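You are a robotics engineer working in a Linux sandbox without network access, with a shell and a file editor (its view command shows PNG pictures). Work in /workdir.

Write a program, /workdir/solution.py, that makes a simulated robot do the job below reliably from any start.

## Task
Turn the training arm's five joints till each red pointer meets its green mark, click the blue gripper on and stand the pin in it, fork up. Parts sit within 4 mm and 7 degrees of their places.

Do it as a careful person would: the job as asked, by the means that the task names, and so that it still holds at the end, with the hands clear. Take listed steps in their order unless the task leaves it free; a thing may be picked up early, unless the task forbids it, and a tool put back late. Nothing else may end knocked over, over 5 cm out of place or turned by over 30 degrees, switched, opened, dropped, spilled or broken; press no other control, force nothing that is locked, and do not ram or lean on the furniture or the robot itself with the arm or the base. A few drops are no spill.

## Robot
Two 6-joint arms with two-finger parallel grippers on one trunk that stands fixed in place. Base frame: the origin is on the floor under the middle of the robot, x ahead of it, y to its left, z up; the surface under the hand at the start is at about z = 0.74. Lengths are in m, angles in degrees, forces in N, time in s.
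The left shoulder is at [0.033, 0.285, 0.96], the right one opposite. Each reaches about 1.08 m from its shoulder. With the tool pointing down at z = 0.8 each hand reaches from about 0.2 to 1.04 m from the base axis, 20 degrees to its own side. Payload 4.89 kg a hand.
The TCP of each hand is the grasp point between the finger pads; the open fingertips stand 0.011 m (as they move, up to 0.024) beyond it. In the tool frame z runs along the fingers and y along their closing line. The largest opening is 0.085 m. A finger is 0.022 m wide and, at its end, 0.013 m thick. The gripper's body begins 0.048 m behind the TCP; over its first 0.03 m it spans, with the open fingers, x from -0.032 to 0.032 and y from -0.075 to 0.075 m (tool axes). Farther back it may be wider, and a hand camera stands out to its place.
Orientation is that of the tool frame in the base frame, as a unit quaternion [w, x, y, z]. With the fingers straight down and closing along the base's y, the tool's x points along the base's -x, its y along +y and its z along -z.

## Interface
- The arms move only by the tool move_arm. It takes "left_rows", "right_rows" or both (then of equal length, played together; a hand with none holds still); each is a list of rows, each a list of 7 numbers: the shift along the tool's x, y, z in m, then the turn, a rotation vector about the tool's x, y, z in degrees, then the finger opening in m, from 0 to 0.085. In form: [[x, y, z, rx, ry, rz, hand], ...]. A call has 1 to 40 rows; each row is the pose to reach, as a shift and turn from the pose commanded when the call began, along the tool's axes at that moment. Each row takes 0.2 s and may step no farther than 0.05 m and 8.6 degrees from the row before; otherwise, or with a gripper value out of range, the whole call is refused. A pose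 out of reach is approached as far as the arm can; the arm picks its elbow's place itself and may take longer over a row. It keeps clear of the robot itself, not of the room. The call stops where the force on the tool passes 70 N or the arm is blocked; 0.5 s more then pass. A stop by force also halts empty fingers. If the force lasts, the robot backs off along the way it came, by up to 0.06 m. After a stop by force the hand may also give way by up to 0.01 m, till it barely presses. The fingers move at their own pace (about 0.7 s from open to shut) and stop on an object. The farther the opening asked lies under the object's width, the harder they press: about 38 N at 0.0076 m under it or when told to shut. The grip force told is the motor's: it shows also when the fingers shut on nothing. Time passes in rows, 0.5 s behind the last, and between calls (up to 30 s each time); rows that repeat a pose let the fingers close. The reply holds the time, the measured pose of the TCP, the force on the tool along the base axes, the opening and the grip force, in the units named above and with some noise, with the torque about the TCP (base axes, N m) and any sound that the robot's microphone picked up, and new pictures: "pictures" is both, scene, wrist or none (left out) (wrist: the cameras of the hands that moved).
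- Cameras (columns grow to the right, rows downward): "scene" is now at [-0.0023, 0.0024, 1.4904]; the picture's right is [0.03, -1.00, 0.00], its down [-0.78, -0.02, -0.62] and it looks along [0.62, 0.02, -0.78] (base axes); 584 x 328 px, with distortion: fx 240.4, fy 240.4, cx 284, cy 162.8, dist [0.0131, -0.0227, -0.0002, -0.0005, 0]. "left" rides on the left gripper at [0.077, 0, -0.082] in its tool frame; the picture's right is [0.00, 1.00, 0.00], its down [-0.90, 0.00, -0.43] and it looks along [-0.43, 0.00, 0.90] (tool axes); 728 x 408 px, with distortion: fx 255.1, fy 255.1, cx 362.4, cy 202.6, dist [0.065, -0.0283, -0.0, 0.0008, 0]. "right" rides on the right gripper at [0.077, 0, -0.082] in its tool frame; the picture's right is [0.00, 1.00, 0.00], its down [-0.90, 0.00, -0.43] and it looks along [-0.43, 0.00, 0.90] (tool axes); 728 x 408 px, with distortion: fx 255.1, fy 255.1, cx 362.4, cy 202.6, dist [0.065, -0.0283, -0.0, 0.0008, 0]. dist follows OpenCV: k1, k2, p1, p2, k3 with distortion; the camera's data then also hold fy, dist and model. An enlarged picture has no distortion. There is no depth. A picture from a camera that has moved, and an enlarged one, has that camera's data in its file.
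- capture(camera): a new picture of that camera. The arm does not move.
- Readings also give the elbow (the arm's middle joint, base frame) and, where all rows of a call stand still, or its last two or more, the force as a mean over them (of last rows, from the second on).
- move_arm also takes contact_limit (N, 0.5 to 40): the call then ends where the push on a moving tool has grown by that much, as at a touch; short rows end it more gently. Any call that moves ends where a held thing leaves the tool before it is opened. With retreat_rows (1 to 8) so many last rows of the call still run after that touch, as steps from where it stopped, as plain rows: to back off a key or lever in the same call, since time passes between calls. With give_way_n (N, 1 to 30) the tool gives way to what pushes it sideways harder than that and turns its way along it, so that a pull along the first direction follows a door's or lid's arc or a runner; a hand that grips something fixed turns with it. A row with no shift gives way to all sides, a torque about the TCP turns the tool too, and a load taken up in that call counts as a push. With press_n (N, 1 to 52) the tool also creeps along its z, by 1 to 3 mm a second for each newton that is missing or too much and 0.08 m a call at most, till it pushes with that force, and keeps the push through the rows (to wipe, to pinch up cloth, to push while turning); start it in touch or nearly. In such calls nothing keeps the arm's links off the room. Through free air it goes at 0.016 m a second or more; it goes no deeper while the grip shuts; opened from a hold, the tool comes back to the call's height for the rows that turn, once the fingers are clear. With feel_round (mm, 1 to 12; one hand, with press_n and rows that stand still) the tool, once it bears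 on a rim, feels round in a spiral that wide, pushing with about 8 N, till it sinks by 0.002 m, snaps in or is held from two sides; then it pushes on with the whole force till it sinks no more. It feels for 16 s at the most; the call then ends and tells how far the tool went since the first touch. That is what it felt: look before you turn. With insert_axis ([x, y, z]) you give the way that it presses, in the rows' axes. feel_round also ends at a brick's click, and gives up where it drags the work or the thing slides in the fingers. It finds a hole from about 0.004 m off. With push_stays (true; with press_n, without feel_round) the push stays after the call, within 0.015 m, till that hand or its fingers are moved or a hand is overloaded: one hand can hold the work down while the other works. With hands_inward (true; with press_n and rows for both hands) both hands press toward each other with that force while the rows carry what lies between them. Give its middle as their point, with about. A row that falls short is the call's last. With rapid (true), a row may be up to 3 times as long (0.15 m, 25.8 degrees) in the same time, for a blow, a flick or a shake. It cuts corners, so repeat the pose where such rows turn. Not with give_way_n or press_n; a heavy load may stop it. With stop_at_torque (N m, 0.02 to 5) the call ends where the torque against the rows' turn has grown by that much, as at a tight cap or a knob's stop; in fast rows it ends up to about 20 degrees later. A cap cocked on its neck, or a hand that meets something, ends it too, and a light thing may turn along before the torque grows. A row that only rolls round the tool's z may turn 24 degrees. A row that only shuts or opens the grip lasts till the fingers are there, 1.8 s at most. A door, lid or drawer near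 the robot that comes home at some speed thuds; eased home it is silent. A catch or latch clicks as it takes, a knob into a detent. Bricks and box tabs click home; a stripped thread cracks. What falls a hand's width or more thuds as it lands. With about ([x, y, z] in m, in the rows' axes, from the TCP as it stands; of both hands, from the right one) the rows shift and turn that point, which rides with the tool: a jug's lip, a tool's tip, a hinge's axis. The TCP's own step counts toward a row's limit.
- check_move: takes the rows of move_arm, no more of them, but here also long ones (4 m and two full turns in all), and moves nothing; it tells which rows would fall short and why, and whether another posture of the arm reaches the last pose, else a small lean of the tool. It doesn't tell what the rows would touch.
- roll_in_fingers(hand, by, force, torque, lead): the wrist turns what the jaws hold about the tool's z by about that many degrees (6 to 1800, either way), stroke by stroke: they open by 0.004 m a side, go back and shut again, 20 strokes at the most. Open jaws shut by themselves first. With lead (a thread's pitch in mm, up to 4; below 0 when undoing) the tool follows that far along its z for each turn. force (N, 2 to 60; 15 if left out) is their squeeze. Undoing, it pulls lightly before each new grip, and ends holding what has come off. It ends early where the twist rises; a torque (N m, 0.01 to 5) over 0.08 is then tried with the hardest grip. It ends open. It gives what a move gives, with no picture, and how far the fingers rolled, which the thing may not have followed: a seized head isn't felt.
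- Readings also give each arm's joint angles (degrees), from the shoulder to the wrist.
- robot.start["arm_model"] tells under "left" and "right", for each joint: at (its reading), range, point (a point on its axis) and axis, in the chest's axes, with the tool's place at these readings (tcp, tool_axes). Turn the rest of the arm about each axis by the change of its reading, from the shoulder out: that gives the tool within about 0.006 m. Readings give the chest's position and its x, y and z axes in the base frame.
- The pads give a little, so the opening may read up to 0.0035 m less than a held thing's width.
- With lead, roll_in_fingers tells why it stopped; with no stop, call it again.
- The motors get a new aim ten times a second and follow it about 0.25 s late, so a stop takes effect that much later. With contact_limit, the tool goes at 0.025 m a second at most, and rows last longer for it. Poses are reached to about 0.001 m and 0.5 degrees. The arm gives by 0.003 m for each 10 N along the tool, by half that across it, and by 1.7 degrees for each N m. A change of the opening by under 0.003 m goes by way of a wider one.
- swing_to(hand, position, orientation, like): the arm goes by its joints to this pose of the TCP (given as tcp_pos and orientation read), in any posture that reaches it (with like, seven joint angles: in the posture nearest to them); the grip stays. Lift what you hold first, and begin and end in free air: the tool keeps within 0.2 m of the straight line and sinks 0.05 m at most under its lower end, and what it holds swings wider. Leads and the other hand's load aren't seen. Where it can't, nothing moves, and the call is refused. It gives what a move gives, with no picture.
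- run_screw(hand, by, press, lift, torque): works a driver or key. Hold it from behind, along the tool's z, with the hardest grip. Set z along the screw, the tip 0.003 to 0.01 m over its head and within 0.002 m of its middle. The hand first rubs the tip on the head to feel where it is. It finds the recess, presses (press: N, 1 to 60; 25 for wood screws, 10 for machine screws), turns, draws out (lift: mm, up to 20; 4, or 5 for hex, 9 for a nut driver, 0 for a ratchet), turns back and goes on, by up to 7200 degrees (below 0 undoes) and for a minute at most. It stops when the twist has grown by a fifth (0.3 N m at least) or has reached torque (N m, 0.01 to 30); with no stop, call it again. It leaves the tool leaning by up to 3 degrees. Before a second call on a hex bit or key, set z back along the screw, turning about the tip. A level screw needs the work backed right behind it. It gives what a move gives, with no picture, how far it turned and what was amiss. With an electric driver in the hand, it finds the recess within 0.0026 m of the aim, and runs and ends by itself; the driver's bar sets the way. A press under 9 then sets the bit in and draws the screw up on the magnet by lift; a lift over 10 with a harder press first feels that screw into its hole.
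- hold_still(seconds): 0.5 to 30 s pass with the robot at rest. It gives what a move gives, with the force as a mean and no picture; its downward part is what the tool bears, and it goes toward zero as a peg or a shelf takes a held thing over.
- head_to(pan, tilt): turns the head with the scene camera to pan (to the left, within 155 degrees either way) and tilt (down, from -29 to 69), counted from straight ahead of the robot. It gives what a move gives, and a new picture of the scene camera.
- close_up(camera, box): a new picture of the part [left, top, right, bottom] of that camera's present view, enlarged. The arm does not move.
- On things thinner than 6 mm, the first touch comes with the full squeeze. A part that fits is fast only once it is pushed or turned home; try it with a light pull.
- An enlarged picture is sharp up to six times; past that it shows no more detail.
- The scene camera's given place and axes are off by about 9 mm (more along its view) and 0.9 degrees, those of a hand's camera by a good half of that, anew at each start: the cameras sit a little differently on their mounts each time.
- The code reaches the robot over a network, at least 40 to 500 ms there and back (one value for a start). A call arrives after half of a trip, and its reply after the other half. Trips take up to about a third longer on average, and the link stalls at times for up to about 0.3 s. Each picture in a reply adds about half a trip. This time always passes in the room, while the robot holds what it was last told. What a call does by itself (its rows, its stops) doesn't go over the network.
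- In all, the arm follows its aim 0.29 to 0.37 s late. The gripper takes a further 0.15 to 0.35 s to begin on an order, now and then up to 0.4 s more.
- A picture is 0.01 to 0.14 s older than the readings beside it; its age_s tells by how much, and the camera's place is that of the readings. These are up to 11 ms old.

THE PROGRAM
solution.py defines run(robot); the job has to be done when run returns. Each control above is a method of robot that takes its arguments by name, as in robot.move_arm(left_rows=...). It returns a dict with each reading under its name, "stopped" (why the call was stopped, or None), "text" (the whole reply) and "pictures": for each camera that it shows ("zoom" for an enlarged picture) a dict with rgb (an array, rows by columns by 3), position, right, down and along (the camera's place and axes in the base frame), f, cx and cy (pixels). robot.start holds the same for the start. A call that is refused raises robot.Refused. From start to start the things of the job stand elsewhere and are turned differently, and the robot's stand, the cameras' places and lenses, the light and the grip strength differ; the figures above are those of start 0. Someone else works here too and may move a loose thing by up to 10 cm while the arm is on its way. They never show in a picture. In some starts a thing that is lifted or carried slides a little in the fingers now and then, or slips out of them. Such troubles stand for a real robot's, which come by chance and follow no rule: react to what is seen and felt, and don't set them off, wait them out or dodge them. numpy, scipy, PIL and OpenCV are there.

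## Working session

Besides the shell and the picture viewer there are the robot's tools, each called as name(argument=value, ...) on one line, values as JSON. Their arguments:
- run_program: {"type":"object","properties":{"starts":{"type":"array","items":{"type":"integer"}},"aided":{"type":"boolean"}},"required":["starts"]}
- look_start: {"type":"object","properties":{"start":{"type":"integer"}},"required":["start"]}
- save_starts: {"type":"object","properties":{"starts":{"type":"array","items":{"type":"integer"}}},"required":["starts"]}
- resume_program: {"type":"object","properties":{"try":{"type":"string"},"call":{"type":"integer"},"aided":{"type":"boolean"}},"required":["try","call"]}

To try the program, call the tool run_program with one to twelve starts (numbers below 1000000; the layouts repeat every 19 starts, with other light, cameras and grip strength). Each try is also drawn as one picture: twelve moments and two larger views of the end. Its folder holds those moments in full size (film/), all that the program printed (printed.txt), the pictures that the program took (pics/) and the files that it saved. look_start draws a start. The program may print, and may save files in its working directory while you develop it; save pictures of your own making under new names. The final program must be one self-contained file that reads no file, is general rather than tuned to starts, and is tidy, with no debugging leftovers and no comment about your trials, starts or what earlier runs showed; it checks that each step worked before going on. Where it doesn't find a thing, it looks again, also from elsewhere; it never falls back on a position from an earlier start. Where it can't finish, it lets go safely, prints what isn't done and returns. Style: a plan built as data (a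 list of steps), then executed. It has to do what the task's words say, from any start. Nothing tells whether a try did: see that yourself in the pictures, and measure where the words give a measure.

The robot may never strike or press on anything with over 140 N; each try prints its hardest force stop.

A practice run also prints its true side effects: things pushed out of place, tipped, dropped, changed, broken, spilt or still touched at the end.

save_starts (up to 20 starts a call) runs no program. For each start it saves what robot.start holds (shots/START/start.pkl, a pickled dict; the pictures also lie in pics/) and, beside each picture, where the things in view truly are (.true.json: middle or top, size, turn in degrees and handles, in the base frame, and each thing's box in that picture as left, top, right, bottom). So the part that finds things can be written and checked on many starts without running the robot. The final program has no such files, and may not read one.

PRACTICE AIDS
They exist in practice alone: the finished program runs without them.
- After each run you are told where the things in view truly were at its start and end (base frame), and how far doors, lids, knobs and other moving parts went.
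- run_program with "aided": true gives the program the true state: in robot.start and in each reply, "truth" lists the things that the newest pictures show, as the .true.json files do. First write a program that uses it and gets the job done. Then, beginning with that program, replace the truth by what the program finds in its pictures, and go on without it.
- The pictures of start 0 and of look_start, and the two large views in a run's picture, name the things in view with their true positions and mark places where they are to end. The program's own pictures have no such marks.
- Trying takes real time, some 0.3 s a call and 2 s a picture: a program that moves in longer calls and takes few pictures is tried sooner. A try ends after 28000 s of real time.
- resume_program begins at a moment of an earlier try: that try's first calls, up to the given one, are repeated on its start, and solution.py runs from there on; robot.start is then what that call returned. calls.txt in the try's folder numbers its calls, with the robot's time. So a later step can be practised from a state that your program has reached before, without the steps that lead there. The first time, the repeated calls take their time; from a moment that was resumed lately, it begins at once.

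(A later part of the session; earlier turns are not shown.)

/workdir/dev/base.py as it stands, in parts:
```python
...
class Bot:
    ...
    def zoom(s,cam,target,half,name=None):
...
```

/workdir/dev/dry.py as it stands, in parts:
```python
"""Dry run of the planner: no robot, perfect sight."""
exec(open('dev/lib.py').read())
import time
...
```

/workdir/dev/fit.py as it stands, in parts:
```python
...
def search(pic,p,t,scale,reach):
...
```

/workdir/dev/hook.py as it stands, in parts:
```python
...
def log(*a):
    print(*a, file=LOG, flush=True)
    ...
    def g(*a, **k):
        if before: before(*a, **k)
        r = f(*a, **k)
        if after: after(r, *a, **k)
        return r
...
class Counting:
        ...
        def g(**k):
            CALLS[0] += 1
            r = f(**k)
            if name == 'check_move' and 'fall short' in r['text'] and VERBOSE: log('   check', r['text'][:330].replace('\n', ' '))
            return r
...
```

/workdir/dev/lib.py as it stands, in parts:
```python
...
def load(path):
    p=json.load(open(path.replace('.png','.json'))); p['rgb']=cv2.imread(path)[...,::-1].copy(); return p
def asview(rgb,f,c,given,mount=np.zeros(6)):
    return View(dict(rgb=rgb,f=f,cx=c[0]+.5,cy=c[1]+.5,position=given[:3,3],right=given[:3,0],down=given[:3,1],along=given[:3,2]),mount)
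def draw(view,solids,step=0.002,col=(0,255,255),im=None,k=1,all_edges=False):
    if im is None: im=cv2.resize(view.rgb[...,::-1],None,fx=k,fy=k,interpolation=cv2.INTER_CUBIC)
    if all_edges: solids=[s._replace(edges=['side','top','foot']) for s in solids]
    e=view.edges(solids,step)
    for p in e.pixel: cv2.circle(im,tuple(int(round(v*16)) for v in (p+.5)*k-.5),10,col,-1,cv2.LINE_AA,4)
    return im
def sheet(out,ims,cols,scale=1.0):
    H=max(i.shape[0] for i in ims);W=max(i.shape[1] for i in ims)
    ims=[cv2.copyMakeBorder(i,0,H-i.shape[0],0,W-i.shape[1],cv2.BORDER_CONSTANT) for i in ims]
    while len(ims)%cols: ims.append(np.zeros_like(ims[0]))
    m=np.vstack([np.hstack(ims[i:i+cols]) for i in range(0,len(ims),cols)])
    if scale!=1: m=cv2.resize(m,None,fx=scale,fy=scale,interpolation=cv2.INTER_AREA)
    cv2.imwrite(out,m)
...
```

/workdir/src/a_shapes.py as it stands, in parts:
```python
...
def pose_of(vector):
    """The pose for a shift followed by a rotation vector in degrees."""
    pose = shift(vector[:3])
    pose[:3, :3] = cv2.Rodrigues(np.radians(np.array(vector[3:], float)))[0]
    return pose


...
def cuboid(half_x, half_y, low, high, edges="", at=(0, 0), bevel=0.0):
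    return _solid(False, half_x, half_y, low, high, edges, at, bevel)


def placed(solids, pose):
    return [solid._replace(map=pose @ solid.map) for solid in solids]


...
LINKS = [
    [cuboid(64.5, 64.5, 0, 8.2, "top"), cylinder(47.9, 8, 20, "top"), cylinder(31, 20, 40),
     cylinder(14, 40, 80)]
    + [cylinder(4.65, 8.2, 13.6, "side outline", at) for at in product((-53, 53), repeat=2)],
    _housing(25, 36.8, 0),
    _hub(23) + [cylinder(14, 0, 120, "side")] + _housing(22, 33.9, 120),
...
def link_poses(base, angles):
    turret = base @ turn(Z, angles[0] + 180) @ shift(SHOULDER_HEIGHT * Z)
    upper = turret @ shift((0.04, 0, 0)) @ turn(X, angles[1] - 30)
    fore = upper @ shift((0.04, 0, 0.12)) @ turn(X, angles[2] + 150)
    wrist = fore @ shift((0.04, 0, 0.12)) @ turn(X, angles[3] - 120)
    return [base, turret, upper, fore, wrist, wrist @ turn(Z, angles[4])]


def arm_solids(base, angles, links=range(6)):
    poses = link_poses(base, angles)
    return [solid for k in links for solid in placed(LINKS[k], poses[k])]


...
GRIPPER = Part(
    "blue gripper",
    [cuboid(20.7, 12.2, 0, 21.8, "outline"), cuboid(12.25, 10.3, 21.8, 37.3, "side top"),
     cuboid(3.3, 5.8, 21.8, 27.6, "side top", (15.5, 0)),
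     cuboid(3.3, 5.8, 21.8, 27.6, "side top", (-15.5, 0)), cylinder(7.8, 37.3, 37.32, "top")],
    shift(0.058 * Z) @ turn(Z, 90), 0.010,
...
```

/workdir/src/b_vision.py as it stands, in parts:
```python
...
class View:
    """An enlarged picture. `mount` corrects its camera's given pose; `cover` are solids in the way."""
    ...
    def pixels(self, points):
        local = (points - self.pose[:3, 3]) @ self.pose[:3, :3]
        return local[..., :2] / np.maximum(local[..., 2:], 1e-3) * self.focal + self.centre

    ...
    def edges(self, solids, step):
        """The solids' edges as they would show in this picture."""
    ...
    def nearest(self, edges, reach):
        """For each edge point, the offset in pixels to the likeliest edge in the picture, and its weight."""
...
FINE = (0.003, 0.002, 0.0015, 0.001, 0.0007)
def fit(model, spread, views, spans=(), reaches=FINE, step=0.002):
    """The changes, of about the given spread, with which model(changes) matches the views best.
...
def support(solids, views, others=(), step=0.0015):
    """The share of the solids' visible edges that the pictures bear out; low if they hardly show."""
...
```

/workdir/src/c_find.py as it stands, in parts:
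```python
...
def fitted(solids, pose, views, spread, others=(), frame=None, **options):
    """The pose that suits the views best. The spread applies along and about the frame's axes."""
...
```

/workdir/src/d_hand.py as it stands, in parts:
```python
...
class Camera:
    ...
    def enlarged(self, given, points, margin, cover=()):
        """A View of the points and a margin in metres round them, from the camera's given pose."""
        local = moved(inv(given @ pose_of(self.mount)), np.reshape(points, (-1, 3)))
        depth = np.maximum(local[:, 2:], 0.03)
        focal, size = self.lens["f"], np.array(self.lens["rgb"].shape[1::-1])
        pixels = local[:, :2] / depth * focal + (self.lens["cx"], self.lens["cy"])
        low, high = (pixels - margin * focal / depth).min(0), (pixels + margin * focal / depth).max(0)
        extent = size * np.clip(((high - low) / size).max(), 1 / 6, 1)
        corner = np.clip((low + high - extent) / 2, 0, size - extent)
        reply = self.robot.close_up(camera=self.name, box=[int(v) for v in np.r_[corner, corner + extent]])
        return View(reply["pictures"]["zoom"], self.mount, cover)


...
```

View /tmp/a.png

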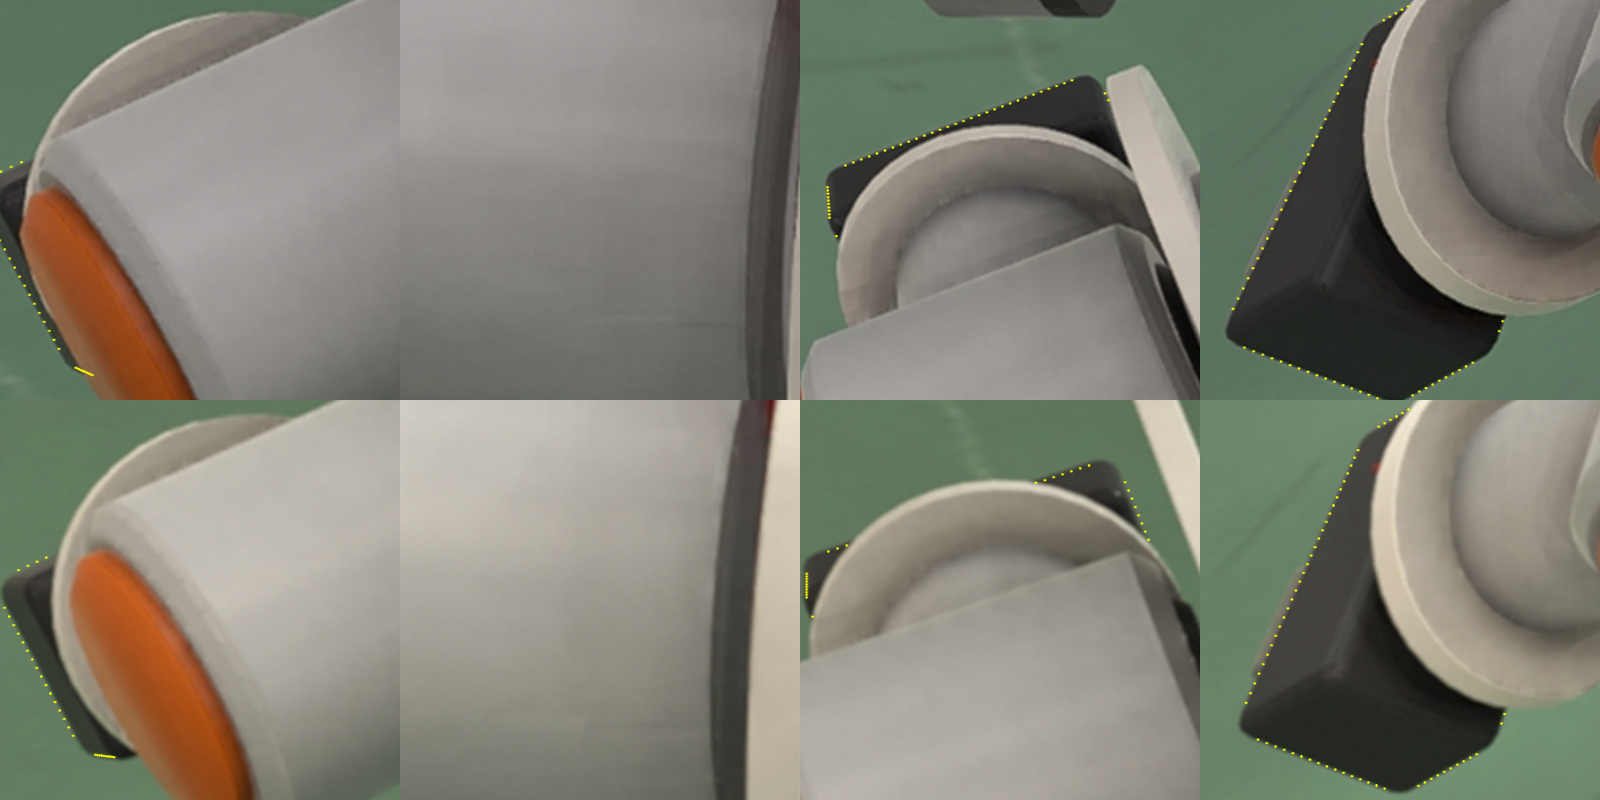

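```bash
cd /workdir; cat > /tmp/fl2.py <<'EOF'
exec(open('dev/lib.py').read())
import re
LINKS[5][0]=cuboid(10.35,16.9,44,57.8,"outline",bevel=1.9)
def flange(c):
    return [cuboid(10.35+c[0],16.9+c[1],44+c[2],57.8+c[3],"outline",bevel=1.9+c[4]), cuboid(5.5+c[5],5.5+c[5],58,68+c[6],"outline",bevel=1+c[7])]
views=[]
for run in ('016_start6','016_start4','016_start1','015_start0'):
    L=open(f'runs/{run}/log.txt').read()
    m=re.search(r'calibrated right \[(.*?)\] \[(.*?)\] \[(.*?)\]',L)
    b,a,mt=[np.array(g.split(),float) for g in m.groups()]
    base=pose_of(np.r_[b[:3]/1000,b[3:]]); mt[:3]/=1000
    calls=[l.split() for l in open(f'runs/{run}/calls.txt')]
    t0=float(re.search(r'turn the flange to its mark t ([\d.]+)',L).group(1))-3; t1=float(re.search(r'click the blue gripper on t ([\d.]+)',L).group(1))+0.1
    ids=[int(c[0])+1 for c in calls if c[3]=='close_up' and t0<float(c[1])<=t1]
    for k,(i,j) in enumerate(zip(ids[::2],ids[1::2])):
        vs=[View(load(f'runs/{run}/pics/{n:03d}_zoom.png'),mt) for n in (i,j)]
        a0=np.array([0,0,0,0,90. if k==0 else 0])
        ch=fit(lambda c:arm_solids(base@pose_of(np.r_[c[5:],0,0,0]),a0+c[:5]),[2]*5+[.001]*3,vs,reaches=(.005,)+FINE)
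        bb=base@pose_of(np.r_[ch[5:],0,0,0]); aa=a0+ch[:5]; fl=link_poses(bb,aa)[5]; v=vs[1]
        near=arm_solids(bb,aa,[4,5]); fl=fitted(placed(near,inv(fl)),fl,[v],(.001,.001,.001,.5,.5,.5))
        v.pose=inv(fl)@v.pose; v.cover=placed(arm_solids(bb,aa,range(5)),inv(link_poses(bb,aa)[5])); views.append(v)
print(len(views))
def cost(c):
    tot=0;n=0
    for v in views:
        e=v.edges(flange(c),0.001)
        if not len(e.pixel): continue
        o,w=v.nearest(e,0.001); d=o/e.scale*1000
        tot+=np.sum(np.where(w>0,np.minimum(d*d,0.5),0.5)); n+=len(d)
    return tot/n
from scipy.optimize import minimize
c=np.zeros(8)
r=minimize(cost,c,method='Powell',options=dict(xtol=0.05,ftol=1e-3),bounds=[(-1.,1.)]*8); print(r.x,r.fun,cost(c))
print(np.array([support(flange(r.x),[v]) for v in views])); print(np.array([support(LINKS[5],[v]) for v in views]))
ims=[]
for v in views[:8]:
    im=draw(v,flange(r.x),0.001,k=2); p=(v.pixels(np.array([0,0,.055]))*2).astype(int)
    im=cv2.copyMakeBorder(im,200,200,200,200,0); ims.append(cv2.rotate(im[p[1]:p[1]+400,p[0]:p[0]+400],cv2.ROTATE_180))
sheet('/tmp/a.png',ims,4)
EOF
OMP_NUM_THREADS=1 python3 /tmp/fl2.py
```

```text
Traceback (most recent call last):
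  File "/tmp/fl2.py", line 16, in <module>
    vs=[View(load(f'runs/{run}/pics/{n:03d}_zoom.png'),mt) for n in (i,j)]
             ~~~~^^^^^^^^^^^^^^^^^^^^^^^^^^^^^^^^^^^^^
  File "<string>", line 4, in load
FileNotFoundError: [Errno 2] No such file or directory: 'runs/016_start6/pics/193_zoom.json'
```

View /tmp/a.png

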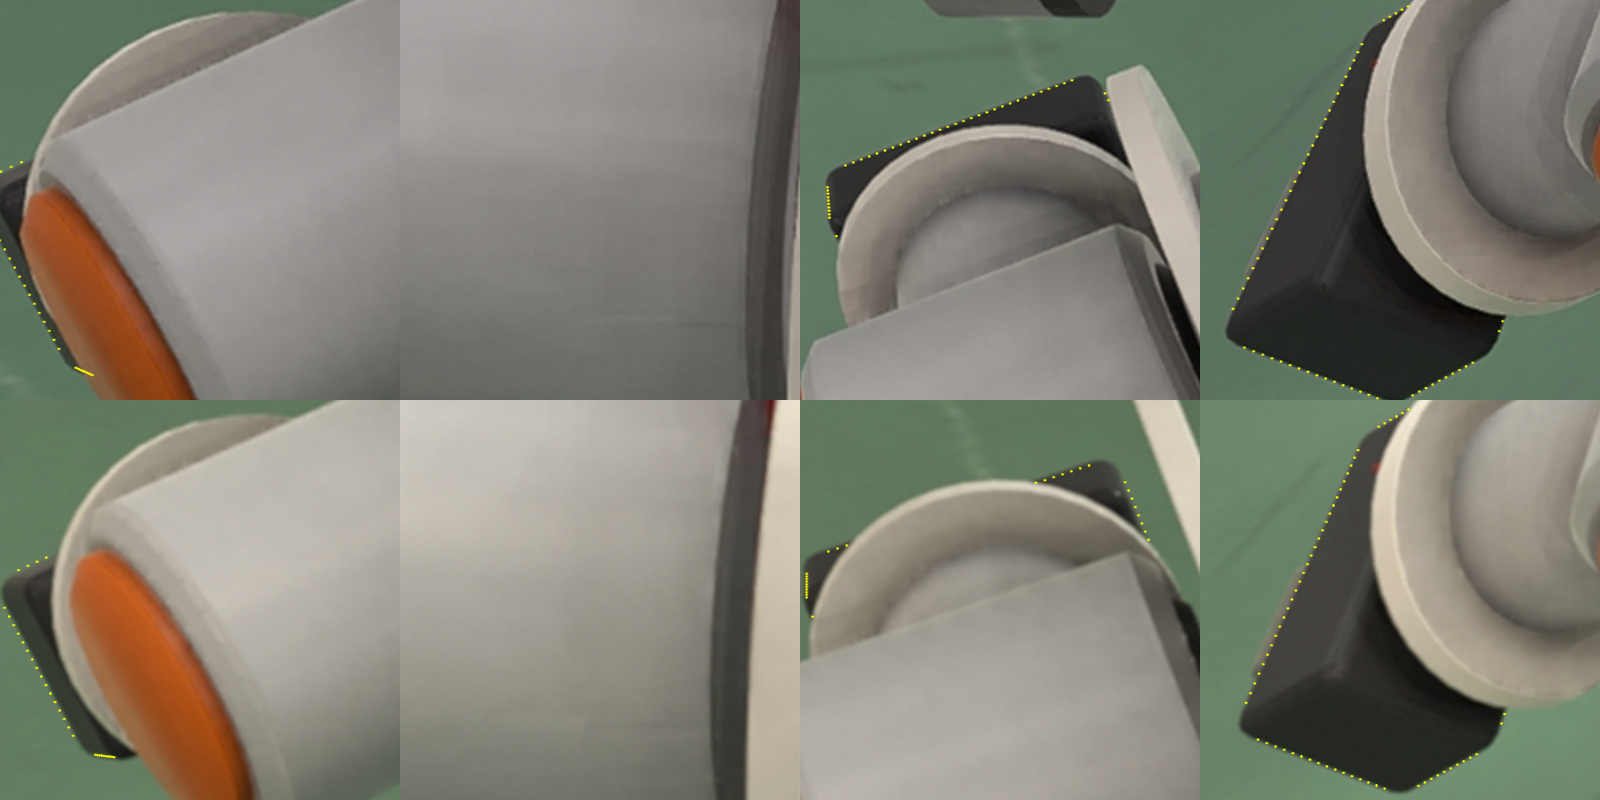

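```bash
cd /workdir; python3 - <<'EOF'
s=open('/tmp/fl2.py').read()
s=s.replace("ids=[int(c[0])+1 for c in calls if c[3]=='close_up' and t0<float(c[1])<=t1]","Zs=sorted(glob.glob(f'runs/{run}/pics/*zoom.png'),key=lambda f:int(f.split('/')[-1].split('_')[0])); ids=[z for z,c in zip(Zs,[c for c in calls if c[3]=='close_up']) if t0<float(c[1])<=t1+1.5]; ids=[z for z in ids if cv2.imread(z).shape[1]==728]")
s=s.replace("load(f'runs/{run}/pics/{n:03d}_zoom.png')","load(n)")
open('/tmp/fl2.py','w').write(s)
EOF
OMP_NUM_THREADS=1 python3 /tmp/fl2.py
```

```text
14
[-0.031 -0.168  0.23  -0.223 -0.48   0.505 -0.969  0.108] 0.06203786416151198 0.11062957613103763
[0.815 0.787 0.861 0.825 0.86  0.794 0.811 0.784 0.833 0.843 0.814 0.841 0.893 0.84 ]
[0.758 0.765 0.791 0.69  0.704 0.703 0.643 0.703 0.721 0.712 0.723 0.754 0.77  0.713]
```

View /tmp/a.png

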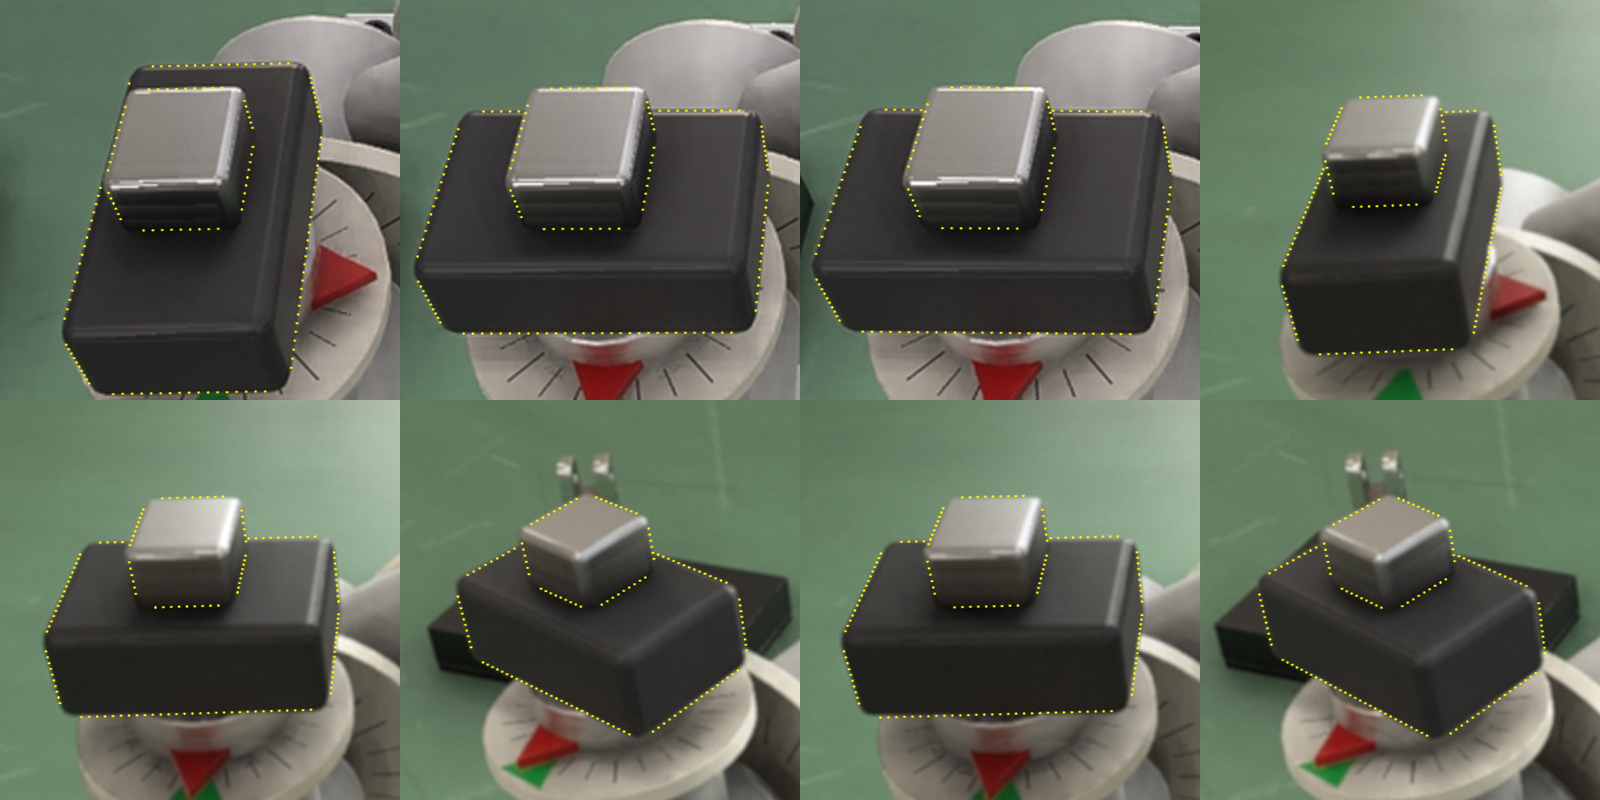

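```bash
cd /workdir; cat > /tmp/fl3.py <<'EOF'
exec(open('dev/lib.py').read())
import re
views=[]
def grip(c): return [cuboid(20.9+c[0],12.4+c[1],c[2],21.9+c[3],"outline",bevel=1.3+c[4])]+GRIPPER.solids[1:]
for run in ('016_start6','016_start4','016_start1','015_start0'):
    L=open(f'runs/{run}/log.txt').read()
    m=re.search(r'calibrated right \[(.*?)\] \[(.*?)\] \[(.*?)\]',L)
    b,a,mt=[np.array(g.split(),float) for g in m.groups()]; mt[:3]/=1000
    P=[pose_of(np.array(g.split(),float)*[.001,.001,.001,1,1,1]) for g,s in re.findall(r'match 5 \[(.*?)\] ([\d.]+)',L) if float(s)>.88]
    for f in sorted(glob.glob(f'runs/{run}/pics/*zoom.png')):
        p=load(f)
        if p['rgb'].shape[1]!=728: continue
        for pose in P:
            if norm(np.array(p['position'])-pose[:3,3])<0.22:
                v=View(p,mt)
                if support(placed(GRIPPER.solids,pose),[v])>.8:
                    q=fitted(GRIPPER.solids,pose,[v],(.001,.001,.001,.5,.5,.5)); v.pose=inv(q)@v.pose; views.append(v); break
print(len(views))
def cost(c):
    tot=0;n=0
    for v in views:
        e=v.edges(grip(c),0.001)
        o,w=v.nearest(e,0.001); d=o/e.scale*1000
        tot+=np.sum(np.where(w>0,np.minimum(d*d,0.5),0.5)); n+=len(d)
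    return tot/n
from scipy.optimize import minimize
c=np.zeros(5)
r=minimize(cost,c,method='Powell',options=dict(xtol=0.05,ftol=1e-3),bounds=[(-1.,1.)]*5); print(r.x,r.fun,cost(c),cost([-.2,-.2,0,-.1,-1.3]))
EOF
OMP_NUM_THREADS=1 python3 /tmp/fl3.py
```

```text
4
[ 0.004 -0.066 -0.401 -0.264  0.016] 0.03506856433265265 0.03892913756987907 0.04010455153083779
```

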